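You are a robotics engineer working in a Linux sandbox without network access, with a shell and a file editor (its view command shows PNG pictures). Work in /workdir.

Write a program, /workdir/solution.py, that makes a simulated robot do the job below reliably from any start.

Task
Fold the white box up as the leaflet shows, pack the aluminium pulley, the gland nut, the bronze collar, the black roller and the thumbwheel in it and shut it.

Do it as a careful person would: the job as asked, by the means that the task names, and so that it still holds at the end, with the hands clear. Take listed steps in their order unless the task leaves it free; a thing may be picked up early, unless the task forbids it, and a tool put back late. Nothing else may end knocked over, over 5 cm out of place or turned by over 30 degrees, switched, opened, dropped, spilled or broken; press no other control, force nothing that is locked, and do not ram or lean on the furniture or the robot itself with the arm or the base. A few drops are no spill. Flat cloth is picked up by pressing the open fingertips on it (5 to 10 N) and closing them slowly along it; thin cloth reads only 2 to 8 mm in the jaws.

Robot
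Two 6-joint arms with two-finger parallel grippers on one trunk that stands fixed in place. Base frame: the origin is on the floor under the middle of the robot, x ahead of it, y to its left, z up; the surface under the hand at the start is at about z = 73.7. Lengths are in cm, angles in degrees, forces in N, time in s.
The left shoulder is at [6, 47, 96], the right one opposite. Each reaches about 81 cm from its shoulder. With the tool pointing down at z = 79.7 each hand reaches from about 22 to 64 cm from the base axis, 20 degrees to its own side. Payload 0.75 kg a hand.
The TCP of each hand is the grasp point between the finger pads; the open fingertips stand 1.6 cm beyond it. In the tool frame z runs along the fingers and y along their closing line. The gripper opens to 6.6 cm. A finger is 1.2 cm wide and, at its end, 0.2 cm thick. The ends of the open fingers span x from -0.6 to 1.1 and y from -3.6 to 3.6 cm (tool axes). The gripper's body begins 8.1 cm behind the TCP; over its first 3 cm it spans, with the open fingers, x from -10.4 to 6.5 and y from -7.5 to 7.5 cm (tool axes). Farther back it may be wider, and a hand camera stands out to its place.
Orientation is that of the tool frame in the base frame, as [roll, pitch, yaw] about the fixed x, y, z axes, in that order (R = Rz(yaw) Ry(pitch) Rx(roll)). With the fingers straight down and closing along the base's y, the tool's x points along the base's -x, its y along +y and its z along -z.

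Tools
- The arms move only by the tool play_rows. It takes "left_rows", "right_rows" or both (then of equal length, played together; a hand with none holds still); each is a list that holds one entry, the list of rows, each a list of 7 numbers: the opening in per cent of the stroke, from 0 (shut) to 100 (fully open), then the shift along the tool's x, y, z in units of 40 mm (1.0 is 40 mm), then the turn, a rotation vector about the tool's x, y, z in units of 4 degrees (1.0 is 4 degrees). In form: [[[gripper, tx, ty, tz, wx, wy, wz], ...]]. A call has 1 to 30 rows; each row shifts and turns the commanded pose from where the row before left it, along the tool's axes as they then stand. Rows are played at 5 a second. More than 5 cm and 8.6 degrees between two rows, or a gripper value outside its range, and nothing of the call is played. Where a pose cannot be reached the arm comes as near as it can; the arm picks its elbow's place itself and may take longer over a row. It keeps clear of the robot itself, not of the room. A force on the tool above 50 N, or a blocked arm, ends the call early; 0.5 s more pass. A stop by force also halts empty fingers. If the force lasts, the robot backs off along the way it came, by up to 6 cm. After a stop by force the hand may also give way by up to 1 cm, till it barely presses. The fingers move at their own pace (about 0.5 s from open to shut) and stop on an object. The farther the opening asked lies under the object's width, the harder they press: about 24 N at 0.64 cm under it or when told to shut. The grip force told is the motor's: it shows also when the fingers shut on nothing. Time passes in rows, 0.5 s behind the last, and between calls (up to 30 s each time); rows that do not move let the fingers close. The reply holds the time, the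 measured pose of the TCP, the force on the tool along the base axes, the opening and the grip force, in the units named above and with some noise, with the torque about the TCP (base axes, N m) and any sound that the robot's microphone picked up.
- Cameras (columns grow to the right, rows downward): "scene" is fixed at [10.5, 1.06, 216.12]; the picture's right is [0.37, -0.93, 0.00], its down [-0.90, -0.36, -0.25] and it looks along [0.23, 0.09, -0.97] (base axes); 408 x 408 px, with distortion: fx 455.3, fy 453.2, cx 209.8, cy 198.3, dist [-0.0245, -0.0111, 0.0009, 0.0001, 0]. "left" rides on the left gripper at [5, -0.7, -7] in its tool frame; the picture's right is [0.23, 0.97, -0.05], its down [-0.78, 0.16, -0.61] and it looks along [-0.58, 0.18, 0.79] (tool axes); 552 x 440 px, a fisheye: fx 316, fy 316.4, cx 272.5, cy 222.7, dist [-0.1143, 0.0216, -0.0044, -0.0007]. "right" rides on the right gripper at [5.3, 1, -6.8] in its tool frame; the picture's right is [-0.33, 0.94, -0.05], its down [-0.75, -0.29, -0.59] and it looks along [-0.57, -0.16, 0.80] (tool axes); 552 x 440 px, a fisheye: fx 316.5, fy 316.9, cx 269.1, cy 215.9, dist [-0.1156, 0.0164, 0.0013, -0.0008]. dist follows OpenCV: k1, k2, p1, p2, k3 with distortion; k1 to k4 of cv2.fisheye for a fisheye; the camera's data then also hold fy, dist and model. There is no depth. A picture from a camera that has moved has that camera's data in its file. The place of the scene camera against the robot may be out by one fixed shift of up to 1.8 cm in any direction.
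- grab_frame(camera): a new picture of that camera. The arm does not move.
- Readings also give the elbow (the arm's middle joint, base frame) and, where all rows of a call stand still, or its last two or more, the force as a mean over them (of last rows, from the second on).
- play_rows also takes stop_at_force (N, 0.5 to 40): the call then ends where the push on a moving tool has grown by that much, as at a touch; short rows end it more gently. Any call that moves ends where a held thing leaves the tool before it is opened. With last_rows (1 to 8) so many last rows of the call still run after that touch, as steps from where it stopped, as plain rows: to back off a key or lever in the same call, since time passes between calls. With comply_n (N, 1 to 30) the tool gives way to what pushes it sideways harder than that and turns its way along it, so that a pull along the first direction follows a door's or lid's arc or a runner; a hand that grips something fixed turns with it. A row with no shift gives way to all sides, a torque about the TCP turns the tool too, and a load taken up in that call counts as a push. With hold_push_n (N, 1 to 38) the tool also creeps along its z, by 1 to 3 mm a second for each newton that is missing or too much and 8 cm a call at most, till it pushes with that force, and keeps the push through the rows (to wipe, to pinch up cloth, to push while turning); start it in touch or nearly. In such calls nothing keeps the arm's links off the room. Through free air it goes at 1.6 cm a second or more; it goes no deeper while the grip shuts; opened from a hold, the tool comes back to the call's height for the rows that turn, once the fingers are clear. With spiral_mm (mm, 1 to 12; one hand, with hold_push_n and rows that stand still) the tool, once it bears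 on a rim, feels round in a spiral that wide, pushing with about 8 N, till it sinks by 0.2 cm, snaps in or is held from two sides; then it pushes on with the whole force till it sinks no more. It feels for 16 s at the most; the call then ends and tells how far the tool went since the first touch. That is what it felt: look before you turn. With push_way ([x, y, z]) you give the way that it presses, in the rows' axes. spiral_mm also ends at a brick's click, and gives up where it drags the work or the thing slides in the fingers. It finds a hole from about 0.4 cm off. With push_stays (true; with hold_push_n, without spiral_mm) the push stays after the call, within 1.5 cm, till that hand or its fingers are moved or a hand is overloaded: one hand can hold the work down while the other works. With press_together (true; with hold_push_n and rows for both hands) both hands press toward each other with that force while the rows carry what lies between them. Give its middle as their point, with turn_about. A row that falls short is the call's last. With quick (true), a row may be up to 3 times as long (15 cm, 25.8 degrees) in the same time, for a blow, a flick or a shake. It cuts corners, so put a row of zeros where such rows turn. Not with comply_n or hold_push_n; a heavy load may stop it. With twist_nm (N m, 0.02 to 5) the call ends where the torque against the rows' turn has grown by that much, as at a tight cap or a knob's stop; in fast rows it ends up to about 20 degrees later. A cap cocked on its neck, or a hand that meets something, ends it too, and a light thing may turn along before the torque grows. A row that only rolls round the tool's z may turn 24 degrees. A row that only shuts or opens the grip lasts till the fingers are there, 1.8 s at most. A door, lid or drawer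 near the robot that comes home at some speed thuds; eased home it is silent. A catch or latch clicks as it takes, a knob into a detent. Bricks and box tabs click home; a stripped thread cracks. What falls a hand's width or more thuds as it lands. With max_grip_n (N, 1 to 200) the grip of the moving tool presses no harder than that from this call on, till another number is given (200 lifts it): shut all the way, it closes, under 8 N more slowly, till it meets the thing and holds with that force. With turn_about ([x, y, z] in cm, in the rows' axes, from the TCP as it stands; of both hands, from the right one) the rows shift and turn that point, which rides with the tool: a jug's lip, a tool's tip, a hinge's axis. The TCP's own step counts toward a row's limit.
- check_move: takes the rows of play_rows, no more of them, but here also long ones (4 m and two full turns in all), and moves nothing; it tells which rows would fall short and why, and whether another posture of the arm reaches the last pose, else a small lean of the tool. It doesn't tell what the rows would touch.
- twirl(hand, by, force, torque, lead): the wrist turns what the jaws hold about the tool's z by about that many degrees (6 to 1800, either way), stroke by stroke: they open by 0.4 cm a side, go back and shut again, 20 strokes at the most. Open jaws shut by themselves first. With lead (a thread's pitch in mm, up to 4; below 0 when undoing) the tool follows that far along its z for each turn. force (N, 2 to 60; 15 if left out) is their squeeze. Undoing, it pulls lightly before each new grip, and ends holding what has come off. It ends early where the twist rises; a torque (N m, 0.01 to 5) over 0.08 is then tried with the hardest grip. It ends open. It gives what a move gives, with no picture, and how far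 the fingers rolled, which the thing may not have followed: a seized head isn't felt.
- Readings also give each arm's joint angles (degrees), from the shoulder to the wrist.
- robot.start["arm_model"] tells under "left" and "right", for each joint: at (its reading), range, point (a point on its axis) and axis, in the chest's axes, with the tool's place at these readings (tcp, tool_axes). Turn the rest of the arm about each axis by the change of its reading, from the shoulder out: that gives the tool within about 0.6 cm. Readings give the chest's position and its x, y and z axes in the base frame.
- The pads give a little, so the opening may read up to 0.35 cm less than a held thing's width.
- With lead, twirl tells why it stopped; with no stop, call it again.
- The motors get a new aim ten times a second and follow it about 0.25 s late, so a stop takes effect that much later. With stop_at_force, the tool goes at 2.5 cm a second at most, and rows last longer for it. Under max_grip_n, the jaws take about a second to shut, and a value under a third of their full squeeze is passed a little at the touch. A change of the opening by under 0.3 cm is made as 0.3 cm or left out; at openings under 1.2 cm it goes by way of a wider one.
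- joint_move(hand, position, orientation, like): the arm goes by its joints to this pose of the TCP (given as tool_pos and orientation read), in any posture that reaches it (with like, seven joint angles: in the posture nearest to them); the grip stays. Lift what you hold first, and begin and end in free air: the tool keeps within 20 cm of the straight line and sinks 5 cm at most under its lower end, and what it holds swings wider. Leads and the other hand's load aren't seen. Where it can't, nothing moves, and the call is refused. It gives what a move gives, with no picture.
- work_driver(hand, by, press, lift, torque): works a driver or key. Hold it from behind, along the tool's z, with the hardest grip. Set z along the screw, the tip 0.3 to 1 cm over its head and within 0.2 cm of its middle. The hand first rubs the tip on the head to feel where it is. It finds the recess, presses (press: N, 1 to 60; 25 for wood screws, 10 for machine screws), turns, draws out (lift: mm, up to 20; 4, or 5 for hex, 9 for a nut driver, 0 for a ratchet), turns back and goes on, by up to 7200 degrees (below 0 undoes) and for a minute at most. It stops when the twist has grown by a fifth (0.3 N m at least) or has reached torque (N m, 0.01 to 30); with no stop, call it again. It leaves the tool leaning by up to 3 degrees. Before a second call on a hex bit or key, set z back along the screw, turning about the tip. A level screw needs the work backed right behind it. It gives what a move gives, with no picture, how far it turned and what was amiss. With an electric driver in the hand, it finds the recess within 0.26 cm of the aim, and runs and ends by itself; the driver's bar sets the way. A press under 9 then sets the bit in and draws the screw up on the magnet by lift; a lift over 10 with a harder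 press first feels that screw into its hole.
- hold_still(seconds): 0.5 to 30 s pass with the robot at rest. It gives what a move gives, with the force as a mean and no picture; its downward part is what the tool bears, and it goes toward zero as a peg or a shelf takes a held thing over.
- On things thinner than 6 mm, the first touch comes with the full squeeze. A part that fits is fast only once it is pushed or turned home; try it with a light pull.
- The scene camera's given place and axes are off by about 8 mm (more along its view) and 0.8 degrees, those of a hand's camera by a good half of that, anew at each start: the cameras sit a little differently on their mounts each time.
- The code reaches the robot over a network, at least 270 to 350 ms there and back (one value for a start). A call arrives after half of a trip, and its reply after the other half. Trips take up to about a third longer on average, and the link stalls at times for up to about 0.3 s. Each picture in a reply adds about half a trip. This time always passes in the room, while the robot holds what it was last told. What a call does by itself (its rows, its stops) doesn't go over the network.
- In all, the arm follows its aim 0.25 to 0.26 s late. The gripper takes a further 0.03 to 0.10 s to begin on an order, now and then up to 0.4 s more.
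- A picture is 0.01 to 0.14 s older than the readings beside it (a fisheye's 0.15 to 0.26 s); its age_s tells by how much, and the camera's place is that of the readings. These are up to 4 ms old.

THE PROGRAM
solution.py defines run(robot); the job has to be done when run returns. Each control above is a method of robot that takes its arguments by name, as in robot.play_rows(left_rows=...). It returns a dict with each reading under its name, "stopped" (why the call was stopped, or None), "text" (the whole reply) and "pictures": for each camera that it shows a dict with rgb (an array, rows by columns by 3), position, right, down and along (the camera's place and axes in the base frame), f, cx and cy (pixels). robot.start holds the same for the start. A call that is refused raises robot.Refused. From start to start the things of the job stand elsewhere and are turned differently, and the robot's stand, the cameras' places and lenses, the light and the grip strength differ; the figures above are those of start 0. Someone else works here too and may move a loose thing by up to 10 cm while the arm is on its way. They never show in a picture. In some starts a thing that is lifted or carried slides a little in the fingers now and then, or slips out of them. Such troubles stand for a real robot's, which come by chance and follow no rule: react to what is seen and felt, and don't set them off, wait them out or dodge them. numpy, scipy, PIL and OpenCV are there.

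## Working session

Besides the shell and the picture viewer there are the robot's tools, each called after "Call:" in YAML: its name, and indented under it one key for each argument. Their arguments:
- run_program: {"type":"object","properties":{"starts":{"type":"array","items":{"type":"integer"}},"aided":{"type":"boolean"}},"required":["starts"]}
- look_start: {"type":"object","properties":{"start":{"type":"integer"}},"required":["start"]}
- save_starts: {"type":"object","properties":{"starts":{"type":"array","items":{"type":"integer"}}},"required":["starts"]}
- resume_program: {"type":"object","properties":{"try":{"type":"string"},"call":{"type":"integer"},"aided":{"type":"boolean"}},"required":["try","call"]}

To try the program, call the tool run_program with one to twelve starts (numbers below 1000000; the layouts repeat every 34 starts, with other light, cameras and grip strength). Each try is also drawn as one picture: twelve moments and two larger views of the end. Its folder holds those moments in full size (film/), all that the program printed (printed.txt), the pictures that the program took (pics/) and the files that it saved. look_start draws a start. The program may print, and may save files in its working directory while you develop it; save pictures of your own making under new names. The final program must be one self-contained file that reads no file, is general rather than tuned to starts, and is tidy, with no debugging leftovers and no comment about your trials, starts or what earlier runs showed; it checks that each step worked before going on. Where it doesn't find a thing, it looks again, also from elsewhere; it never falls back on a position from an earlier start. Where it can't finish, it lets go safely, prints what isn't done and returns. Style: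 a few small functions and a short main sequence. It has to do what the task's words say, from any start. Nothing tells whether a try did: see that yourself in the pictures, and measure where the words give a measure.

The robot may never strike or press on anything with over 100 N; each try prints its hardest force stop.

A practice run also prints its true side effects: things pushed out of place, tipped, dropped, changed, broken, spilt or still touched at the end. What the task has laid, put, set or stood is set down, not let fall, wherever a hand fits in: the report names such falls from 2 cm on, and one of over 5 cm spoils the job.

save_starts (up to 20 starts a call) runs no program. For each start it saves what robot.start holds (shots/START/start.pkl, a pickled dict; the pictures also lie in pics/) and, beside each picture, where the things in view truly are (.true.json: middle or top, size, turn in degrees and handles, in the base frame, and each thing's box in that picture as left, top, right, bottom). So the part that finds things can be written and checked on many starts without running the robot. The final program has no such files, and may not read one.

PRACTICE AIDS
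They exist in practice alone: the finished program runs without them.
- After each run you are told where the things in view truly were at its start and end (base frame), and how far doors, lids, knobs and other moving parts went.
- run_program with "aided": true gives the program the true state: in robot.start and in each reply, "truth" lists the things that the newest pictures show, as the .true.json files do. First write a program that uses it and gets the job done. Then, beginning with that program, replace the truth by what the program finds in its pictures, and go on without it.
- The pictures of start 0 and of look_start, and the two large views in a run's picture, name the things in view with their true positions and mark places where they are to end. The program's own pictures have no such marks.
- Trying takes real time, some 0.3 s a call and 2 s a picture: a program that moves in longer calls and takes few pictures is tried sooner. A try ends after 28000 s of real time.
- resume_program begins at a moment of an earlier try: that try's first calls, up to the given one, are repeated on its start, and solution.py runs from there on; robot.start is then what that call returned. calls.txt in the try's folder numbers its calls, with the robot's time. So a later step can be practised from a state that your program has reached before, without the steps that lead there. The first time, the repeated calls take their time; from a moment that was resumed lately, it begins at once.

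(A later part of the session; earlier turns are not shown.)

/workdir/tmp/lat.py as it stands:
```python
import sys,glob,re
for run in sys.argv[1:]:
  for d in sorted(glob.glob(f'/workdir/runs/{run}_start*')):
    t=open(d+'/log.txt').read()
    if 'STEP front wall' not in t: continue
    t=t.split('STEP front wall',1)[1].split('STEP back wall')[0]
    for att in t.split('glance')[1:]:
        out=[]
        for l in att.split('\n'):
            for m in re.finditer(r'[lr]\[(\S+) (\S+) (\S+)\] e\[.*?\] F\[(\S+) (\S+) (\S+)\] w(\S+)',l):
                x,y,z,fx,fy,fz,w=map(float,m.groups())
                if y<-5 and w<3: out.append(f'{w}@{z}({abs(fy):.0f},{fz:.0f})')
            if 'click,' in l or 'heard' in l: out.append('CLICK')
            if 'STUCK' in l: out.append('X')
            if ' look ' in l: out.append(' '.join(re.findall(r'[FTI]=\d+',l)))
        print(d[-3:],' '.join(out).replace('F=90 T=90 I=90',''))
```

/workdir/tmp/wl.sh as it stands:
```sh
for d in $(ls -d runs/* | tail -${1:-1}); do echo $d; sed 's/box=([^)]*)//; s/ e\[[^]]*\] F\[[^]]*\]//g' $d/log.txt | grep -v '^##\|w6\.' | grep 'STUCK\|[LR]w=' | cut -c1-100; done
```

Call:
run_program:
  starts: [193,194,195,196,197,199,200,201,204,205,206,207]

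```text
start 193: the program ran to its end; ended at 1698 s after 801 calls; force stops 0; side effects: none; picture: runs/113_start193/film.png
truly, at the start (base frame, cm): white box middle [38.5, -10.9, 73.3], turned 44.0 degrees; aluminium pulley middle [53.2, -46.7, 74.1], turned -54.0 degrees; white box inside top [38.4, -10.8, 73.5], turned 44.0 degrees; gland nut middle [22.7, 31.5, 74.1], turned 167.0 degrees; bronze collar middle [46.3, -36.1, 74.2], turned 9.0 degrees; black roller middle [57.1, -34.9, 74.1], turned 37.0 degrees; thumbwheel middle [42.7, 21.6, 74.0], turned -33.0 degrees; white box left front ear middle [36.8, -27.4, 73.3], turned to -0.0 degrees (shut 90.0, open 0.0); white box inner wall middle [49.9, -22.7, 73.3], turned to -0.0 degrees (shut 90.0, open 0.0); white box back wall middle [31.1, -3.2, 73.3], turned to -0.0 degrees (shut 90.0, open 0.0); white box wall top middle [48.0, -20.7, 73.3], turned to -0.0 degrees (shut 90.0, open 0.0); white box lid middle [24.0, 4.2, 73.3], turned to -0.0 degrees (shut 90.0, open 0.0); white box front wall middle [45.9, -18.6, 73.3], turned to -0.0 degrees (shut 90.0, open 0.0); white box right lid wing middle [32.1, 12.5, 73.3], turned to 0.0 degrees (shut 90.0, open 0.0); white box right back ear middle [40.2, 5.6, 73.3], turned to 0.0 degrees (shut 90.0, open 0.0); white box left lid wing middle [15.3, -3.7, 73.3], turned to 0.0 degrees (shut 90.0, open 0.0)
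truly, at the end (base frame, cm): white box middle [33.6, 1.0, 73.3], turned 0.0 degrees; white box inside top [33.6, 1.2, 73.5], turned 0.0 degrees
truly, parts that move: white box left front ear turns from 90 (shut) to 0 (open) degrees: -0 at the start, -78.8 to 161.4 on the way, 89.6 at the end; white box inner wall turns from 90 (shut) to 0 (open) degrees: -0 at the start, -0 to 110.1 on the way, 87.8 at the end; white box back wall turns from 90 (shut) to 0 (open) degrees: -0 at the start, -1.6 to 90.5 on the way, 87.7 at the end; white box wall top turns from 90 (shut) to 0 (open) degrees: -0 at the start, -0.2 to 97.4 on the way, 91.4 at the end; white box lid turns from 90 (shut) to 0 (open) degrees: -0 at the start, -0.1 to 94.8 on the way, 94.7 at the end; white box front wall turns from 90 (shut) to 0 (open) degrees: -0 at the start, -1.2 to 90.6 on the way, 89.4 at the end; white box right lid wing turns from 90 (shut) to 0 (open) degrees: 0 at the start, 0 to 154 on the way, 90.1 at the end; white box right back ear turns from 90 (shut) to 0 (open) degrees: 0 at the start, -73.2 to 160.5 on the way, 89.5 at the end

start 194: the program ran to its end; ended at 1375 s after 638 calls; force stops 0; side effects: none; picture: runs/113_start194/film.png
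truly, at the start (base frame, cm): white box middle [47.5, -4.1, 74.3], turned 9.0 degrees; aluminium pulley middle [62.8, -35.3, 75.0], turned -177.0 degrees; white box inside top [47.5, -4.0, 74.4], turned 9.0 degrees; gland nut middle [52.9, 30.6, 75.0], turned -113.0 degrees; bronze collar middle [49.8, -34.4, 75.1], turned -91.0 degrees; black roller middle [40.4, -26.3, 75.0], turned 124.0 degrees; thumbwheel middle [66.1, 35.2, 75.0], turned 0.0 degrees; white box left front ear middle [36.7, -16.8, 74.3], turned to -0.0 degrees (shut 90.0, open 0.0); white box left side middle [35.0, -6.2, 74.3], turned to 0.0 degrees (shut 90.0, open 0.0); white box left back ear middle [33.3, 4.4, 74.3], turned to 0.0 degrees (shut 90.0, open 0.0); white box left lid wing middle [32.6, 15.0, 74.3], turned to 0.0 degrees (shut 90.0, open 0.0); white box front wall middle [49.3, -14.7, 74.3], turned to -0.0 degrees (shut 90.0, open 0.0); white box wall top middle [49.7, -17.6, 74.3], turned to -0.0 degrees (shut 90.0, open 0.0); white box inner wall middle [50.2, -20.4, 74.3], turned to -0.0 degrees (shut 90.0, open 0.0); white box back wall middle [45.8, 6.5, 74.3], turned to -0.0 degrees (shut 90.0, open 0.0); white box lid middle [44.1, 16.5, 74.3], turned to 0.0 degrees (shut 90.0, open 0.0)
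truly, at the end (base frame, cm): white box inside top [42.6, 2.1, 74.4], turned 1.0 degrees
truly, parts that move: white box left front ear turns from 90 (shut) to 0 (open) degrees: -0 at the start, -78.9 to 158.6 on the way, 89.6 at the end; white box left side turns from 90 (shut) to 0 (open) degrees: 0 at the start, -0.1 to 161.7 on the way, 90 at the end; white box left back ear turns from 90 (shut) to 0 (open) degrees: 0 at the start, -78.9 to 159.1 on the way, 89.5 at the end; white box left lid wing turns from 90 (shut) to 0 (open) degrees: 0 at the start, 0 to 153.3 on the way, 89.9 at the end; white box front wall turns from 90 (shut) to 0 (open) degrees: -0 at the start, -1.3 to 91.1 on the way, 89.5 at the end; white box wall top turns from 90 (shut) to 0 (open) degrees: -0 at the start, -0.2 to 97.3 on the way, 93.5 at the end; white box inner wall turns from 90 (shut) to 0 (open) degrees: -0 at the start, -0 to 109.7 on the way, 85.6 at the end; white box back wall turns from 90 (shut) to 0 (open) degrees: -0 at the start, -0.9 to 90.5 on the way, 88 at the end

start 195: the program ran to its end; ended at 1348 s after 633 calls; force stops 0; side effects: none; picture: runs/113_start195/film.png
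truly, at the start (base frame, cm): white box middle [44.1, -1.0, 73.2], turned 3.0 degrees; aluminium pulley middle [32.0, -22.0, 74.0], turned 62.0 degrees; white box inside top [44.1, -0.8, 73.4], turned 3.0 degrees; gland nut middle [56.4, -35.6, 74.0], turned -27.0 degrees; bronze collar middle [58.7, 30.0, 74.1], turned -69.0 degrees; black roller middle [56.8, -28.7, 74.0], turned -156.0 degrees; thumbwheel middle [42.0, 38.4, 73.9], turned 19.0 degrees; white box inner wall middle [45.0, -17.4, 73.2], turned to -0.0 degrees (shut 90.0, open 0.0); white box left front ear middle [32.0, -12.4, 73.2], turned to -0.0 degrees (shut 90.0, open 0.0); white box wall top middle [44.8, -14.6, 73.2], turned to -0.0 degrees (shut 90.0, open 0.0); white box front wall middle [44.7, -11.7, 73.2], turned to -0.0 degrees (shut 90.0, open 0.0); white box left back ear middle [30.8, 9.0, 73.2], turned to 0.0 degrees (shut 90.0, open 0.0); white box left side middle [31.4, -1.7, 73.2], turned to 0.0 degrees (shut 90.0, open 0.0); white box left lid wing middle [31.2, 19.6, 73.2], turned to 0.0 degrees (shut 90.0, open 0.0); white box back wall middle [43.5, 9.7, 73.2], turned to -0.0 degrees (shut 90.0, open 0.0); white box right front ear middle [57.3, -11.0, 73.2], turned to -0.0 degrees (shut 90.0, open 0.0)
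truly, at the end (base frame, cm): white box inside top [38.4, 2.1, 73.4], turned -3.0 degrees
truly, parts that move: white box inner wall turns from 90 (shut) to 0 (open) degrees: -0 at the start, -0 to 109.3 on the way, 89.6 at the end; white box left front ear turns from 90 (shut) to 0 (open) degrees: -0 at the start, -78.9 to 159.4 on the way, 89.6 at the end; white box wall top turns from 90 (shut) to 0 (open) degrees: -0 at the start, -0.2 to 97.5 on the way, 89.6 at the end; white box front wall turns from 90 (shut) to 0 (open) degrees: -0 at the start, -1.7 to 90.7 on the way, 89.4 at the end; white box left back ear turns from 90 (shut) to 0 (open) degrees: 0 at the start, -78.9 to 160.9 on the way, 89.5 at the end; white box left side turns from 90 (shut) to 0 (open) degrees: 0 at the start, 0 to 161.4 on the way, 90.1 at the end; white box left lid wing turns from 90 (shut) to 0 (open) degrees: 0 at the start, 0 to 154.4 on the way, 90.6 at the end; white box back wall turns from 90 (shut) to 0 (open) degrees: -0 at the start, -0.8 to 90.5 on the way, 88.3 at the end

start 196: the program ran to its end; ended at 1329 s after 654 calls; force stops 0; side effects: none; picture: runs/113_start196/film.png
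truly, at the start (base frame, cm): white box middle [42.8, 2.3, 74.6], turned -8.0 degrees; aluminium pulley middle [48.0, 50.9, 75.4], turned 6.0 degrees; white box inside top [42.8, 2.5, 74.8], turned -8.0 degrees; gland nut middle [56.4, -17.7, 75.4], turned 128.0 degrees; bronze collar middle [38.9, -23.7, 75.5], turned -175.0 degrees; black roller middle [28.3, -14.6, 75.4], turned 78.0 degrees; thumbwheel middle [66.9, 27.1, 75.3], turned -73.0 degrees; white box left front ear middle [28.7, -6.6, 74.6], turned to -0.0 degrees (shut 90.0, open 0.0); white box wall top middle [40.9, -11.2, 74.6], turned to -0.0 degrees (shut 90.0, open 0.0); white box front wall middle [41.3, -8.3, 74.6], turned to -0.0 degrees (shut 90.0, open 0.0); white box inner wall middle [40.5, -14.0, 74.6], turned to -0.0 degrees (shut 90.0, open 0.0); white box left side middle [30.1, 4.0, 74.6], turned to 0.0 degrees (shut 90.0, open 0.0); white box left back ear middle [31.6, 14.6, 74.6], turned to 0.0 degrees (shut 90.0, open 0.0); white box right front ear middle [53.9, -10.0, 74.6], turned to -0.0 degrees (shut 90.0, open 0.0); white box left lid wing middle [34.0, 25.0, 74.6], turned to 0.0 degrees (shut 90.0, open 0.0); white box back wall middle [44.2, 13.0, 74.6], turned to -0.0 degrees (shut 90.0, open 0.0)
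truly, at the end (base frame, cm): white box middle [35.3, 0.7, 74.6], turned -5.0 degrees; white box inside top [35.3, 0.9, 74.8], turned -5.0 degrees
truly, parts that move: white box left front ear turns from 90 (shut) to 0 (open) degrees: -0 at the start, -74.9 to 160 on the way, 89.6 at the end; white box wall top turns from 90 (shut) to 0 (open) degrees: -0 at the start, -0.3 to 97.5 on the way, 90.5 at the end; white box front wall turns from 90 (shut) to 0 (open) degrees: -0 at the start, -2.2 to 90.6 on the way, 89.4 at the end; white box inner wall turns from 90 (shut) to 0 (open) degrees: -0 at the start, -0 to 110 on the way, 88.7 at the end; white box left side turns from 90 (shut) to 0 (open) degrees: 0 at the start, 0 to 160.2 on the way, 89.6 at the end; white box left back ear turns from 90 (shut) to 0 (open) degrees: 0 at the start, -74.9 to 161 on the way, 89.5 at the end; white box right front ear turns from 90 (shut) to 0 (open) degrees: -0 at the start, -75.4 to 158.5 on the way, 89.6 at the end; white box left lid wing turns from 90 (shut) to 0 (open) degrees: 0 at the start, 0 to 153.1 on the way, 89.8 at the end

start 197: the program ran to its end; ended at 1310 s after 631 calls; force stops 0; side effects: none; picture: runs/113_start197/film.png
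truly, at the start (base frame, cm): white box middle [38.0, -6.2, 73.5], turned 164.0 degrees; aluminium pulley middle [41.7, -40.4, 74.3], turned -12.0 degrees; white box inside top [37.9, -6.3, 73.7], turned 164.0 degrees; gland nut middle [32.3, 17.8, 74.3], turned -68.0 degrees; bronze collar middle [30.2, -44.7, 74.4], turned -178.0 degrees; black roller middle [44.2, -46.6, 74.3], turned 158.0 degrees; thumbwheel middle [59.1, -7.5, 74.2], turned 159.0 degrees; white box right side middle [25.7, -2.7, 73.5], turned to 0.0 degrees (shut 90.0, open 0.0); white box right front ear middle [28.7, 7.7, 73.5], turned to -0.0 degrees (shut 90.0, open 0.0); white box front wall middle [40.9, 4.2, 73.5], turned to -0.0 degrees (shut 90.0, open 0.0); white box right back ear middle [22.8, -12.9, 73.5], turned to 0.0 degrees (shut 90.0, open 0.0); white box wall top middle [41.7, 6.9, 73.5], turned to -0.0 degrees (shut 90.0, open 0.0); white box inner wall middle [42.5, 9.7, 73.5], turned to -0.0 degrees (shut 90.0, open 0.0); white box back wall middle [35.0, -16.5, 73.5], turned to -0.0 degrees (shut 90.0, open 0.0); white box left side middle [50.2, -9.7, 73.5], turned to 0.0 degrees (shut 90.0, open 0.0); white box left front ear middle [53.1, 0.7, 73.5], turned to -0.0 degrees (shut 90.0, open 0.0)
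truly, at the end (base frame, cm): white box middle [33.8, -0.8, 73.5], turned -174.0 degrees; white box inside top [33.8, -1.0, 73.7], turned -174.0 degrees
truly, parts that move: white box right side turns from 90 (shut) to 0 (open) degrees: 0 at the start, 0 to 159.3 on the way, 89.9 at the end; white box right front ear turns from 90 (shut) to 0 (open) degrees: -0 at the start, -72 to 159.6 on the way, 89.6 at the end; white box front wall turns from 90 (shut) to 0 (open) degrees: -0 at the start, -3 to 90.6 on the way, 89.4 at the end; white box right back ear turns from 90 (shut) to 0 (open) degrees: 0 at the start, -71.9 to 159.9 on the way, 89.5 at the end; white box wall top turns from 90 (shut) to 0 (open) degrees: -0 at the start, -0.3 to 97.8 on the way, 90.8 at the end; white box inner wall turns from 90 (shut) to 0 (open) degrees: -0 at the start, -0 to 109.9 on the way, 88.4 at the end; white box back wall turns from 90 (shut) to 0 (open) degrees: -0 at the start, -0.6 to 90.5 on the way, 87.7 at the end; white box left side turns from 90 (shut) to 0 (open) degrees: 0 at the start, 0 to 160.5 on the way, 89.9 at the end

start 199: the program ran to its end; ended at 1379 s after 640 calls; force stops 0; side effects: none; picture: runs/113_start199/film.png
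truly, at the start (base frame, cm): white box middle [32.9, -18.2, 73.9], turned -11.0 degrees; aluminium pulley middle [35.7, 22.7, 74.6], turned 30.0 degrees; white box inside top [32.9, -18.0, 74.0], turned -11.0 degrees; gland nut middle [54.5, 19.8, 74.6], turned 160.0 degrees; bronze collar middle [32.5, -49.8, 74.7], turned -122.0 degrees; black roller middle [28.3, -42.8, 74.6], turned 29.0 degrees; thumbwheel middle [48.0, -38.6, 74.6], turned -39.0 degrees; white box left back ear middle [22.4, -5.3, 73.9], turned to 0.0 degrees (shut 90.0, open 0.0); white box back wall middle [34.9, -7.6, 73.9], turned to -0.0 degrees (shut 90.0, open 0.0); white box left lid wing middle [25.5, 4.9, 73.9], turned to 0.0 degrees (shut 90.0, open 0.0); white box lid middle [36.9, 2.4, 73.9], turned to 0.0 degrees (shut 90.0, open 0.0); white box left side middle [20.4, -15.7, 73.9], turned to 0.0 degrees (shut 90.0, open 0.0); white box lid flap middle [38.7, 12.0, 73.9], turned to 0.0 degrees (shut 90.0, open 0.0); white box right back ear middle [47.4, -10.1, 73.9], turned to 0.0 degrees (shut 90.0, open 0.0); white box right lid wing middle [48.4, 0.5, 73.9], turned to 0.0 degrees (shut 90.0, open 0.0); white box right side middle [45.4, -20.6, 73.9], turned to 0.0 degrees (shut 90.0, open 0.0)
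truly, at the end (base frame, cm): white box middle [32.9, 3.5, 73.9], turned -5.0 degrees; white box inside top [32.9, 3.7, 74.0], turned -5.0 degrees; white box back wall middle [33.6, 11.8, 76.5], turned to 87.7 degrees (shut 90.0, open 0.0)
truly, parts that move: white box left back ear turns from 90 (shut) to 0 (open) degrees: 0 at the start, -77.3 to 159.2 on the way, 89.5 at the end; white box back wall turns from 90 (shut) to 0 (open) degrees: -0 at the start, -2.7 to 90.5 on the way, 87.7 at the end; white box left lid wing turns from 90 (shut) to 0 (open) degrees: 0 at the start, 0 to 153.3 on the way, 89.8 at the end; white box lid turns from 90 (shut) to 0 (open) degrees: 0 at the start, 0 to 94.8 on the way, 94.8 at the end; white box left side turns from 90 (shut) to 0 (open) degrees: 0 at the start, 0 to 160.9 on the way, 89.9 at the end; white box lid flap turns from 90 (shut) to 0 (open) degrees: 0 at the start, -30.5 to 126.2 on the way, 84.9 at the end; white box right back ear turns from 90 (shut) to 0 (open) degrees: 0 at the start, -76.4 to 161 on the way, 89.5 at the end; white box right lid wing turns from 90 (shut) to 0 (open) degrees: 0 at the start, 0 to 153.7 on the way, 90.1 at the end

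start 200: the program ran to its end; ended at 2084 s after 982 calls; force stops 0; side effects: none; picture: runs/113_start200/film.png
truly, at the start (base frame, cm): white box middle [35.9, -4.0, 73.4], turned 1.0 degrees; aluminium pulley middle [28.9, -34.8, 74.1], turned 72.0 degrees; white box inside top [35.9, -3.8, 73.5], turned 1.0 degrees; gland nut middle [50.5, 39.0, 74.1], turned -65.0 degrees; bronze collar middle [56.7, -38.1, 74.2], turned -22.0 degrees; black roller middle [39.8, 32.3, 74.1], turned 122.0 degrees; thumbwheel middle [49.5, -32.0, 74.1], turned 165.0 degrees; white box back wall middle [35.7, 6.8, 73.4], turned to -0.0 degrees (shut 90.0, open 0.0); white box lid middle [35.5, 17.0, 73.4], turned to 0.0 degrees (shut 90.0, open 0.0); white box left back ear middle [23.0, 6.5, 73.4], turned to 0.0 degrees (shut 90.0, open 0.0); white box left lid wing middle [23.8, 17.1, 73.4], turned to 0.0 degrees (shut 90.0, open 0.0); white box right back ear middle [48.4, 7.0, 73.4], turned to 0.0 degrees (shut 90.0, open 0.0); white box right lid wing middle [47.2, 17.5, 73.4], turned to 0.0 degrees (shut 90.0, open 0.0); white box lid flap middle [35.3, 26.7, 73.4], turned to 0.0 degrees (shut 90.0, open 0.0); white box inner wall middle [36.2, -20.4, 73.4], turned to -0.0 degrees (shut 90.0, open 0.0); white box left side middle [23.2, -4.2, 73.4], turned to 0.0 degrees (shut 90.0, open 0.0)
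truly, at the end (base frame, cm): white box inside top [32.1, 1.1, 73.5], turned 7.0 degrees
truly, parts that move: white box back wall turns from 90 (shut) to 0 (open) degrees: -0 at the start, -1.6 to 90.5 on the way, 87.7 at the end; white box lid turns from 90 (shut) to 0 (open) degrees: 0 at the start, 0 to 94.8 on the way, 94.8 at the end; white box left back ear turns from 90 (shut) to 0 (open) degrees: 0 at the start, -77.2 to 160.4 on the way, 89.5 at the end; white box left lid wing turns from 90 (shut) to 0 (open) degrees: 0 at the start, 0 to 152.4 on the way, 88.9 at the end; white box right back ear turns from 90 (shut) to 0 (open) degrees: 0 at the start, -73 to 160.4 on the way, 89.5 at the end; white box right lid wing turns from 90 (shut) to 0 (open) degrees: 0 at the start, 0 to 153.1 on the way, 88.6 at the end; white box lid flap turns from 90 (shut) to 0 (open) degrees: 0 at the start, -32.9 to 124.9 on the way, 84.9 at the end; white box inner wall turns from 90 (shut) to 0 (open) degrees: -0 at the start, -0 to 109.7 on the way, 87.9 at the end
Stopped because the lid does not stay shut. Not folded, packed or shut: lid.

start 201: the program ran to its end; ended at 1666 s after 805 calls; force stops 0; side effects: none; picture: runs/113_start201/film.png
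truly, at the start (base frame, cm): white box middle [45.8, -13.9, 74.4], turned -155.0 degrees; aluminium pulley middle [61.9, -45.5, 75.1], turned -70.0 degrees; white box inside top [45.9, -14.1, 74.5], turned -155.0 degrees; gland nut middle [36.1, 15.5, 75.1], turned 136.0 degrees; bronze collar middle [33.7, -41.3, 75.2], turned -22.0 degrees; black roller middle [43.6, 13.7, 75.1], turned 175.0 degrees; thumbwheel middle [37.7, -47.1, 75.1], turned -9.0 degrees; white box inner wall middle [38.8, 1.0, 74.4], turned to 0.0 degrees (shut 90.0, open 0.0); white box wall top middle [40.0, -1.6, 74.4], turned to 0.0 degrees (shut 90.0, open 0.0); white box front wall middle [41.3, -4.2, 74.4], turned to -0.0 degrees (shut 90.0, open 0.0); white box right front ear middle [29.8, -9.6, 74.4], turned to -0.0 degrees (shut 90.0, open 0.0); white box right lid wing middle [44.3, -38.1, 74.4], turned to 0.0 degrees (shut 90.0, open 0.0); white box left front ear middle [52.7, 1.2, 74.4], turned to -0.0 degrees (shut 90.0, open 0.0); white box right side middle [34.3, -19.3, 74.4], turned to 0.0 degrees (shut 90.0, open 0.0); white box right back ear middle [38.9, -29.0, 74.4], turned to 0.0 degrees (shut 90.0, open 0.0); white box lid middle [54.8, -32.9, 74.4], turned to 0.0 degrees (shut 90.0, open 0.0)
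truly, at the end (base frame, cm): white box middle [34.5, -10.6, 74.4], turned -173.0 degrees; aluminium pulley middle [63.9, -55.5, 75.1], turned -21.0 degrees; white box inside top [34.5, -10.8, 74.5], turned -173.0 degrees; gland nut middle [45.1, 34.8, 75.1], turned 164.0 degrees; bronze collar middle [34.2, -59.4, 75.2], turned -42.0 degrees; black roller middle [53.4, 30.6, 75.1], turned -163.0 degrees; thumbwheel middle [52.0, -57.7, 75.1], turned 40.0 degrees; white box lid flap middle [38.5, -41.1, 74.4], turned to 0.2 degrees (shut 90.0, open 0.0); white box right lid wing middle [25.7, -33.2, 74.4], turned to 0.1 degrees (shut 90.0, open 0.0); white box lid middle [37.2, -31.4, 74.4], turned to 0.0 degrees (shut 90.0, open 0.0); white box right back ear middle [28.3, -19.6, 76.9], turned to 85.8 degrees (shut 90.0, open 0.0); white box back wall middle [35.9, -21.3, 74.4], turned to 0.0 degrees (shut 90.0, open 0.0); white box left lid wing middle [48.8, -30.2, 74.4], turned to 0.1 degrees (shut 90.0, open 0.0); white box left back ear middle [42.8, -17.7, 76.9], turned to 84.9 degrees (shut 90.0, open 0.0); white box right side middle [24.4, -12.0, 76.9], turned to 90.0 degrees (shut 90.0, open 0.0)
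truly, parts that move: white box inner wall turns from 90 (shut) to 0 (open) degrees: 0 at the start, -0.3 to 1.3 on the way, -0.3 at the end; white box wall top turns from 90 (shut) to 0 (open) degrees: 0 at the start, -0.4 to 0.5 on the way, -0.4 at the end; white box front wall turns from 90 (shut) to 0 (open) degrees: -0 at the start, -2.1 to 0.9 on the way, 0.3 at the end; white box right front ear turns from 90 (shut) to 0 (open) degrees: -0 at the start, -74.5 to 159 on the way, 84.8 at the end; white box right lid wing turns from 90 (shut) to 0 (open) degrees: 0 at the start, 0 to 0.1 on the way, 0.1 at the end; white box left front ear turns from 90 (shut) to 0 (open) degrees: -0 at the start, -73.9 to 159.1 on the way, 85.1 at the end; white box right side turns from 90 (shut) to 0 (open) degrees: 0 at the start, 0 to 159.8 on the way, 90 at the end; white box right back ear turns from 90 (shut) to 0 (open) degrees: 0 at the start, -74.5 to 160.8 on the way, 85.8 at the end
Stopped because the front wall has not come up. Not folded, packed or shut: front wall, back wall, far wing, near wing, flap, aluminium pulley, gland nut, bronze collar, black roller, thumbwheel, lid.

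start 204: the program ran to its end; ended at 1299 s after 617 calls; force stops 0; side effects: none; picture: runs/113_start204/film.png
truly, at the start (base frame, cm): white box middle [41.6, 4.1, 73.8], turned 7.0 degrees; aluminium pulley middle [50.1, -24.2, 74.6], turned -140.0 degrees; white box inside top [41.6, 4.3, 74.0], turned 7.0 degrees; gland nut middle [44.2, -33.2, 74.6], turned 104.0 degrees; bronze collar middle [39.8, 51.4, 74.7], turned -133.0 degrees; black roller middle [59.6, -29.4, 74.6], turned 151.0 degrees; thumbwheel middle [25.9, 40.6, 74.5], turned 42.0 degrees; white box wall top middle [43.3, -9.4, 73.8], turned to -0.0 degrees (shut 90.0, open 0.0); white box inner wall middle [43.7, -12.2, 73.8], turned to -0.0 degrees (shut 90.0, open 0.0); white box front wall middle [43.0, -6.5, 73.8], turned to -0.0 degrees (shut 90.0, open 0.0); white box left front ear middle [30.4, -8.1, 73.8], turned to -0.0 degrees (shut 90.0, open 0.0); white box right front ear middle [55.6, -5.0, 73.8], turned to -0.0 degrees (shut 90.0, open 0.0); white box left side middle [29.0, 2.5, 73.8], turned to 0.0 degrees (shut 90.0, open 0.0); white box back wall middle [40.3, 14.8, 73.8], turned to -0.0 degrees (shut 90.0, open 0.0); white box lid middle [39.0, 24.9, 73.8], turned to 0.0 degrees (shut 90.0, open 0.0); white box right side middle [54.3, 5.7, 73.8], turned to 0.0 degrees (shut 90.0, open 0.0)
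truly, at the end (base frame, cm): white box middle [34.8, 2.8, 73.8], turned -8.0 degrees; white box inside top [34.9, 3.0, 74.0], turned -8.0 degrees; white box back wall middle [36.0, 10.9, 76.4], turned to 88.6 degrees (shut 90.0, open 0.0)
truly, parts that move: white box wall top turns from 90 (shut) to 0 (open) degrees: -0 at the start, -0.2 to 97.7 on the way, 89.5 at the end; white box inner wall turns from 90 (shut) to 0 (open) degrees: -0 at the start, -0 to 110.1 on the way, 89.7 at the end; white box front wall turns from 90 (shut) to 0 (open) degrees: -0 at the start, -0 to 90.7 on the way, 89.4 at the end; white box left front ear turns from 90 (shut) to 0 (open) degrees: -0 at the start, -73.9 to 160.6 on the way, 89.6 at the end; white box right front ear turns from 90 (shut) to 0 (open) degrees: -0 at the start, -71.9 to 158.3 on the way, 89.6 at the end; white box left side turns from 90 (shut) to 0 (open) degrees: 0 at the start, 0 to 159.9 on the way, 89.6 at the end; white box back wall turns from 90 (shut) to 0 (open) degrees: -0 at the start, -2.1 to 90.5 on the way, 88.6 at the end; white box lid turns from 90 (shut) to 0 (open) degrees: 0 at the start, -0.1 to 93.9 on the way, 93.9 at the end

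start 205: the program ran to its end; ended at 1216 s after 580 calls; force stops 0; side effects: none; picture: runs/113_start205/film.png
truly, at the start (base frame, cm): white box middle [33.2, -3.9, 74.5], turned -13.0 degrees; aluminium pulley middle [40.1, -33.7, 75.3], turned -158.0 degrees; white box inside top [33.2, -3.7, 74.7], turned -13.0 degrees; gland nut middle [49.2, -28.3, 75.3], turned -8.0 degrees; bronze collar middle [55.6, 10.9, 75.4], turned -72.0 degrees; black roller middle [58.1, 31.0, 75.3], turned -152.0 degrees; thumbwheel middle [54.0, -35.7, 75.2], turned 60.0 degrees; white box left back ear middle [23.3, 9.5, 74.5], turned to 0.0 degrees (shut 90.0, open 0.0); white box right front ear middle [43.1, -17.3, 74.5], turned to -0.0 degrees (shut 90.0, open 0.0); white box back wall middle [35.7, 6.6, 74.5], turned to -0.0 degrees (shut 90.0, open 0.0); white box left side middle [20.8, -0.9, 74.5], turned to 0.0 degrees (shut 90.0, open 0.0); white box inner wall middle [29.4, -19.9, 74.5], turned to -0.0 degrees (shut 90.0, open 0.0); white box left lid wing middle [26.8, 19.5, 74.5], turned to 0.0 degrees (shut 90.0, open 0.0); white box lid middle [38.1, 16.5, 74.5], turned to 0.0 degrees (shut 90.0, open 0.0); white box wall top middle [30.0, -17.1, 74.5], turned to -0.0 degrees (shut 90.0, open 0.0); white box front wall middle [30.7, -14.3, 74.5], turned to -0.0 degrees (shut 90.0, open 0.0)
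truly, at the end (base frame, cm): white box inside top [32.8, 2.6, 74.7], turned -8.0 degrees; white box back wall middle [34.0, 10.7, 77.1], turned to 87.7 degrees (shut 90.0, open 0.0)
truly, parts that move: white box left back ear turns from 90 (shut) to 0 (open) degrees: 0 at the start, -76.1 to 158.1 on the way, 89.5 at the end; white box right front ear turns from 90 (shut) to 0 (open) degrees: -0 at the start, -74.6 to 158 on the way, 89.6 at the end; white box back wall turns from 90 (shut) to 0 (open) degrees: -0 at the start, -1.7 to 90.5 on the way, 87.7 at the end; white box left side turns from 90 (shut) to 0 (open) degrees: 0 at the start, 0 to 160.5 on the way, 89.7 at the end; white box inner wall turns from 90 (shut) to 0 (open) degrees: -0 at the start, -0 to 109.7 on the way, 89.8 at the end; white box left lid wing turns from 90 (shut) to 0 (open) degrees: 0 at the start, 0 to 153.4 on the way, 89.7 at the end; white box lid turns from 90 (shut) to 0 (open) degrees: 0 at the start, -0.2 to 94.8 on the way, 94.8 at the end; white box wall top turns from 90 (shut) to 0 (open) degrees: -0 at the start, -0.2 to 97.3 on the way, 89.4 at the end

start 206: the program ran to its end; ended at 1320 s after 630 calls; force stops 0; side effects: none; picture: runs/113_start206/film.png
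truly, at the start (base frame, cm): white box middle [43.5, -9.0, 73.6], turned 3.0 degrees; aluminium pulley middle [35.1, 35.2, 74.3], turned -86.0 degrees; white box inside top [43.5, -8.8, 73.7], turned 3.0 degrees; gland nut middle [46.6, -33.7, 74.3], turned 94.0 degrees; bronze collar middle [60.1, 27.3, 74.4], turned 71.0 degrees; black roller middle [39.0, -37.5, 74.3], turned 106.0 degrees; thumbwheel middle [32.3, -27.4, 74.3], turned 126.0 degrees; white box wall top middle [44.3, -22.6, 73.6], turned to -0.0 degrees (shut 90.0, open 0.0); white box front wall middle [44.1, -19.7, 73.6], turned to -0.0 degrees (shut 90.0, open 0.0); white box inner wall middle [44.5, -25.4, 73.6], turned to -0.0 degrees (shut 90.0, open 0.0); white box left front ear middle [31.5, -20.5, 73.6], turned to -0.0 degrees (shut 90.0, open 0.0); white box left back ear middle [30.2, 0.9, 73.6], turned to 0.0 degrees (shut 90.0, open 0.0); white box left lid wing middle [30.6, 11.5, 73.6], turned to 0.0 degrees (shut 90.0, open 0.0); white box back wall middle [42.9, 1.7, 73.6], turned to -0.0 degrees (shut 90.0, open 0.0); white box lid middle [42.3, 11.9, 73.6], turned to 0.0 degrees (shut 90.0, open 0.0); white box left side middle [30.8, -9.7, 73.6], turned to 0.0 degrees (shut 90.0, open 0.0)
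truly, at the end (base frame, cm): white box middle [35.9, 2.6, 73.6], turned -3.0 degrees; white box inside top [35.9, 2.8, 73.7], turned -3.0 degrees
truly, parts that move: white box wall top turns from 90 (shut) to 0 (open) degrees: -0 at the start, -0.2 to 97.9 on the way, 91.2 at the end; white box front wall turns from 90 (shut) to 0 (open) degrees: -0 at the start, -2.4 to 90.6 on the way, 89.4 at the end; white box inner wall turns from 90 (shut) to 0 (open) degrees: -0 at the start, -0 to 110 on the way, 88 at the end; white box left front ear turns from 90 (shut) to 0 (open) degrees: -0 at the start, -75.6 to 159.9 on the way, 89.6 at the end; white box left back ear turns from 90 (shut) to 0 (open) degrees: 0 at the start, -75.5 to 159.8 on the way, 89.5 at the end; white box left lid wing turns from 90 (shut) to 0 (open) degrees: 0 at the start, 0 to 154.8 on the way, 90.6 at the end; white box back wall turns from 90 (shut) to 0 (open) degrees: -0 at the start, -2.6 to 90.5 on the way, 87.7 at the end; white box lid turns from 90 (shut) to 0 (open) degrees: 0 at the start, 0 to 94.8 on the way, 94.8 at the end

start 207: the program ran to its end; ended at 1307 s after 618 calls; force stops 0; side effects: none; picture: runs/113_start207/film.png
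truly, at the start (base frame, cm): white box middle [43.1, -11.1, 74.4], turned -12.0 degrees; aluminium pulley middle [46.3, -41.5, 75.2], turned 131.0 degrees; white box inside top [43.1, -11.0, 74.6], turned -12.0 degrees; gland nut middle [39.3, -45.7, 75.2], turned -118.0 degrees; bronze collar middle [65.8, -35.8, 75.3], turned -6.0 degrees; black roller middle [36.2, 22.5, 75.2], turned 140.0 degrees; thumbwheel middle [52.8, 24.6, 75.1], turned 123.0 degrees; white box left back ear middle [32.8, 1.9, 74.4], turned to 0.0 degrees (shut 90.0, open 0.0); white box left lid wing middle [35.9, 12.0, 74.4], turned to 0.0 degrees (shut 90.0, open 0.0); white box back wall middle [45.3, -0.6, 74.4], turned to -0.0 degrees (shut 90.0, open 0.0); white box left side middle [30.6, -8.6, 74.4], turned to 0.0 degrees (shut 90.0, open 0.0); white box lid middle [47.3, 9.4, 74.4], turned to 0.0 degrees (shut 90.0, open 0.0); white box inner wall middle [39.8, -27.3, 74.4], turned to -0.0 degrees (shut 90.0, open 0.0); white box wall top middle [40.4, -24.5, 74.4], turned to -0.0 degrees (shut 90.0, open 0.0); white box front wall middle [41.0, -21.7, 74.4], turned to -0.0 degrees (shut 90.0, open 0.0); white box lid flap middle [49.3, 18.9, 74.4], turned to 0.0 degrees (shut 90.0, open 0.0)
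truly, at the end (base frame, cm): white box middle [37.6, 3.0, 74.4], turned -2.0 degrees; white box inside top [37.6, 3.2, 74.6], turned -2.0 degrees; white box back wall middle [37.9, 11.2, 77.0], turned to 87.7 degrees (shut 90.0, open 0.0)
truly, parts that move: white box left back ear turns from 90 (shut) to 0 (open) degrees: 0 at the start, -75.4 to 160.1 on the way, 89.5 at the end; white box left lid wing turns from 90 (shut) to 0 (open) degrees: 0 at the start, 0 to 155 on the way, 90.7 at the end; white box back wall turns from 90 (shut) to 0 (open) degrees: -0 at the start, -2.3 to 90.5 on the way, 87.7 at the end; white box left side turns from 90 (shut) to 0 (open) degrees: 0 at the start, 0 to 160.3 on the way, 90 at the end; white box lid turns from 90 (shut) to 0 (open) degrees: 0 at the start, 0 to 94.6 on the way, 94.6 at the end; white box inner wall turns from 90 (shut) to 0 (open) degrees: -0 at the start, -0 to 110.2 on the way, 89.7 at the end; white box wall top turns from 90 (shut) to 0 (open) degrees: -0 at the start, -0.2 to 97.3 on the way, 89.5 at the end; white box front wall turns from 90 (shut) to 0 (open) degrees: -0 at the start, -1.2 to 90.6 on the way, 89.4 at the end
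```

```bash
cd /workdir; grep -c STUCK runs/113_*/log.txt; grep -B0 'STUCK' runs/113_start193/log.txt; python tmp/lat.py 113 | cut -c1-200; sed 's/box=([^)]*)//' runs/113_start201/log.txt | awk '/STEP front wall/{n++} n==1{print}' | head -40 | cut -c1-220
```

```text
runs/113_start193/log.txt:18
runs/113_start194/log.txt:0
runs/113_start195/log.txt:1
runs/113_start196/log.txt:0
runs/113_start197/log.txt:0
runs/113_start199/log.txt:0
runs/113_start200/log.txt:11
runs/113_start201/log.txt:10
runs/113_start204/log.txt:0
runs/113_start205/log.txt:0
runs/113_start206/log.txt:0
runs/113_start207/log.txt:0
   STUCK the left hand holds nothing
--
   STUCK the left hand holds nothing
--
   STUCK the left hand holds nothing
--
   STUCK the left hand holds nothing
--
   STUCK the left hand holds nothing
--
   STUCK the left hand holds nothing
--
   STUCK the left hand holds nothing
--
   STUCK the left hand holds nothing
--
   STUCK the left hand holds nothing
--
   STUCK the left hand holds nothing
--
   STUCK the left hand holds nothing
--
   STUCK the left hand holds nothing
--
   STUCK the left hand holds nothing
--
   STUCK the left hand holds nothing
--
   STUCK the left hand holds nothing
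--
   STUCK the left hand holds nothing
--
   STUCK the left hand holds nothing
--
   STUCK the left hand holds nothing
193 1.8@1.4(17,-8) 0.8@1.4(24,-9) 1.5@1.3(25,-6) CLICK 1.5@1.0(11,13) 1.4@0.5(8,10) 0.0@8.9(2,-6) 0.0@30.6(2,4) 
194 2.2@1.4(21,-8) 2.2@1.5(24,-12) 1.4@1.5(27,-10) 0.8@1.5(24,-9) 1.7@1.4(28,-6) 1.6@0.8(18,11) 1.5@0.4(9,9) CLICK 0.0@9.0(0,-6) 0.0@29.8(3,3) 
195 1.4@1.5(16,-7) 0.8@1.3(25,-9) 1.6@1.3(22,-9) CLICK 1.4@0.9(5,14) 0.0@9.1(1,-6) 0.0@30.7(2,3) 
196 1.9@1.5(19,-11) 0.8@1.4(17,-9) 1.5@1.4(23,-3) 1.4@1.2(10,12) CLICK 1.4@0.8(14,13) 1.4@0.5(10,10) 0.0@8.9(1,-6) 0.0@29.4(2,2) 
197 1.5@1.5(16,-8) 0.8@1.3(25,-10) 1.5@1.2(24,-8) CLICK 1.4@0.9(7,13) 1.4@0.5(4,11) 0.0@9.1(2,-6) 0.0@30.7(3,4) 
199 0.8@1.4(17,-7) 1.4@1.4(23,-5) CLICK 1.4@1.0(8,12) 1.4@0.7(6,10) 0.0@9.1(0,-7) 0.0@30.4(2,3) 
200 1.4@1.7(16,-8) 0.8@1.5(22,-8) 1.4@1.5(23,-4) CLICK 1.3@0.9(11,12) 0.0@9.0(1,-5) 0.0@31.0(2,4) 
201 0.0@1.2(8,-6) X F=0 T=0 I=0
201 0.0@1.2(10,-5) X T=0 I=7 T=0 I=7
201 0.0@1.4(11,-6) X I=5 I=5
201 0.0@1.3(13,-6) X I=13
201 0.0@1.3(9,-6) X I=11 I=11
201 0.0@1.1(14,-6) X F=0 I=11 F=0 I=11
201 0.0@1.2(3,-4) X
204 1.8@1.5(16,-9) 0.8@1.4(18,-9) 1.5@1.4(25,-6) CLICK 1.4@0.7(7,12) 0.0@9.1(3,-6) 0.0@30.3(2,4) 
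205 0.8@1.5(15,-5) 1.4@1.5(24,-5) 1.4@1.2(13,10) CLICK 1.4@0.8(13,10) 1.4@0.5(11,8) 0.0@9.0(1,-6) 0.0@29.6(2,4) 
206 0.8@1.4(16,-3) 1.5@1.4(23,-5) CLICK 1.5@0.9(9,13) 1.4@0.5(7,9) 0.0@9.2(0,-6) 0.0@30.8(2,5) 
207 0.8@1.3(13,-7) 1.4@1.3(24,-6) CLICK 1.4@0.7(12,9) 1.4@0.4(12,7) 0.0@9.0(0,-6) 0.0@29.6(3,4) 
### 968 STEP front wall
971 r[-0.0 4.8 10.7] e[-0.02 -0.20 0.44] F[-7 -7 2] w6.6  
974 r[0.1 4.7 0.4] e[0.12 -0.13 -0.05] F[-3 -4 26] w3.3  
## 978 glance p72 box[35.9 1.1 182.7] F=0 T=0 I=0 cpu0.1 
981 l[0.1 -16.0 11.0] e[0.09 -0.23 -0.14] F[8 -7 -3] w6.6  
983 l[-0.0 -16.5 1.0] e[-0.03 0.29 0.02] F[-3 3 8] w6.5  
985 l[-0.1 -15.7 1.0] e[-0.14 -0.03 -0.00] F[-7 16 4] w6.6  
986 l[-0.4 -15.3 1.1] e[-0.33 -0.46 0.04] F[-5 19 4] w6.6 r[-0.1 4.4 0.4] e[0.02 0.15 -0.01] F[-0 -14 27] w3.3  
991 l[0.1 -16.4 4.1] e[0.15 -0.02 0.06] F[1 -1 3] w6.6 r[-1.0 4.0 0.4] e[-0.95 0.79 -0.05] F[-7 -4 24] w3.3  
993 l[0.0 -14.8 2.3] e[0.03 -0.17 0.15] F[-5 3 3] w6.6  
994 l[0.2 -13.2 5.4] e[0.20 -0.42 0.44] F[-1 2 -6] w6.6  
996 l[-0.0 -11.6 7.1] e[-0.01 -0.06 0.12] F[-0 1 -6] w6.6  
998 l[0.1 -9.5 8.5] e[0.06 0.01 0.14] F[1 -0 -6] w6.6  
999 l[0.0 -7.2 9.5] e[0.01 0.01 0.19] F[-6 7 1] w6.6  
1001 l[0.0 -5.4 9.6] e[0.01 -0.04 0.13] F[-5 7 2] w6.6  
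1006 l[-0.0 -14.6 13.7] e[-0.01 0.07 0.10] F[-0 0 -5] w6.6  
1009 l[0.1 -15.5 1.6] e[0.13 -0.05 0.29] F[-6 5 3] w3.6  
1013 l[-0.4 -9.1 5.3] e[-0.35 -0.56 0.21] F[-5 5 3] w3.6  
1014  
1016 l[-0.5 -8.8 4.9] e[-0.49 -0.19 -0.15] F[-6 6 2] w3.6  
1017 l[-0.5 -8.6 4.4] e[-0.50 -0.13 -0.34] F[-4 5 4] w3.6  
1018 l[-0.3 -8.7 3.9] e[-0.36 0.24 -0.37] F[-4 2 5] w3.6  
1019 l[-0.1 -9.1 3.4] e[-0.13 0.58 -0.50] F[-6 6 2] w3.6  
1021 l[0.2 -9.0 2.0] e[0.11 1.15 -0.89] F[-6 8 2] w3.6  
1023 l[0.2 -7.8 1.9] e[0.17 0.19 -0.07] F[-6 8 3] w3.6  
1024 l[0.2 -7.7 1.5] e[0.17 0.10 0.01] F[-6 9 2] w3.6  
1025 l[0.1 -7.7 1.1] e[0.12 0.11 0.06] F[-6 8 4] w3.6  
1027 l[0.8 -9.1 1.2] e[0.75 1.29 -0.21] F[7 -8 -6] w0.0 r[0.1 4.8 0.4] e[-0.77 0.67 -0.07] F[-1 7 25] w3.3  
   STUCK the front wall has not come up
1029  
1030 l[-0.1 -10.3 10.7] e[0.21 -0.20 -0.31] F[7 -9 -2] w6.6  
1032 l[-4.7 -42.3 29.7] e[0.33 -0.11 0.17] F[5 -2 4] w6.6  
1034 r[-1.0 8.7 8.9] e[-0.02 0.41 -0.25] F[7 7 -6] w3.3  
1036 r[-8.8 45.2 29.7] e[0.39 0.27 0.19] F[7 2 3] w3.3  
## 1050 look p74 box[34.9 -1.5 183.6] F=0 T=0 I=0 cpu3.2 
1056 r[-0.1 4.8 10.7] e[-0.05 -0.21 0.41] F[-7 -8 1] w6.6  
1059 r[0.0 4.6 0.3] e[0.01 -0.07 -0.08] F[-1 -2 25] w3.3  
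## 1063 glance p75 box[35.0 -1.5 183.6] F=0 T=0 I=0 cpu0.1 
1066 l[0.2 -15.9 11.8] e[0.21 -0.33 0.67] F[0 -2 3] w6.6  
1068 l[0.2 -16.5 1.0] e[0.21 0.24 0.01] F[-0 2 13] w6.5  
```

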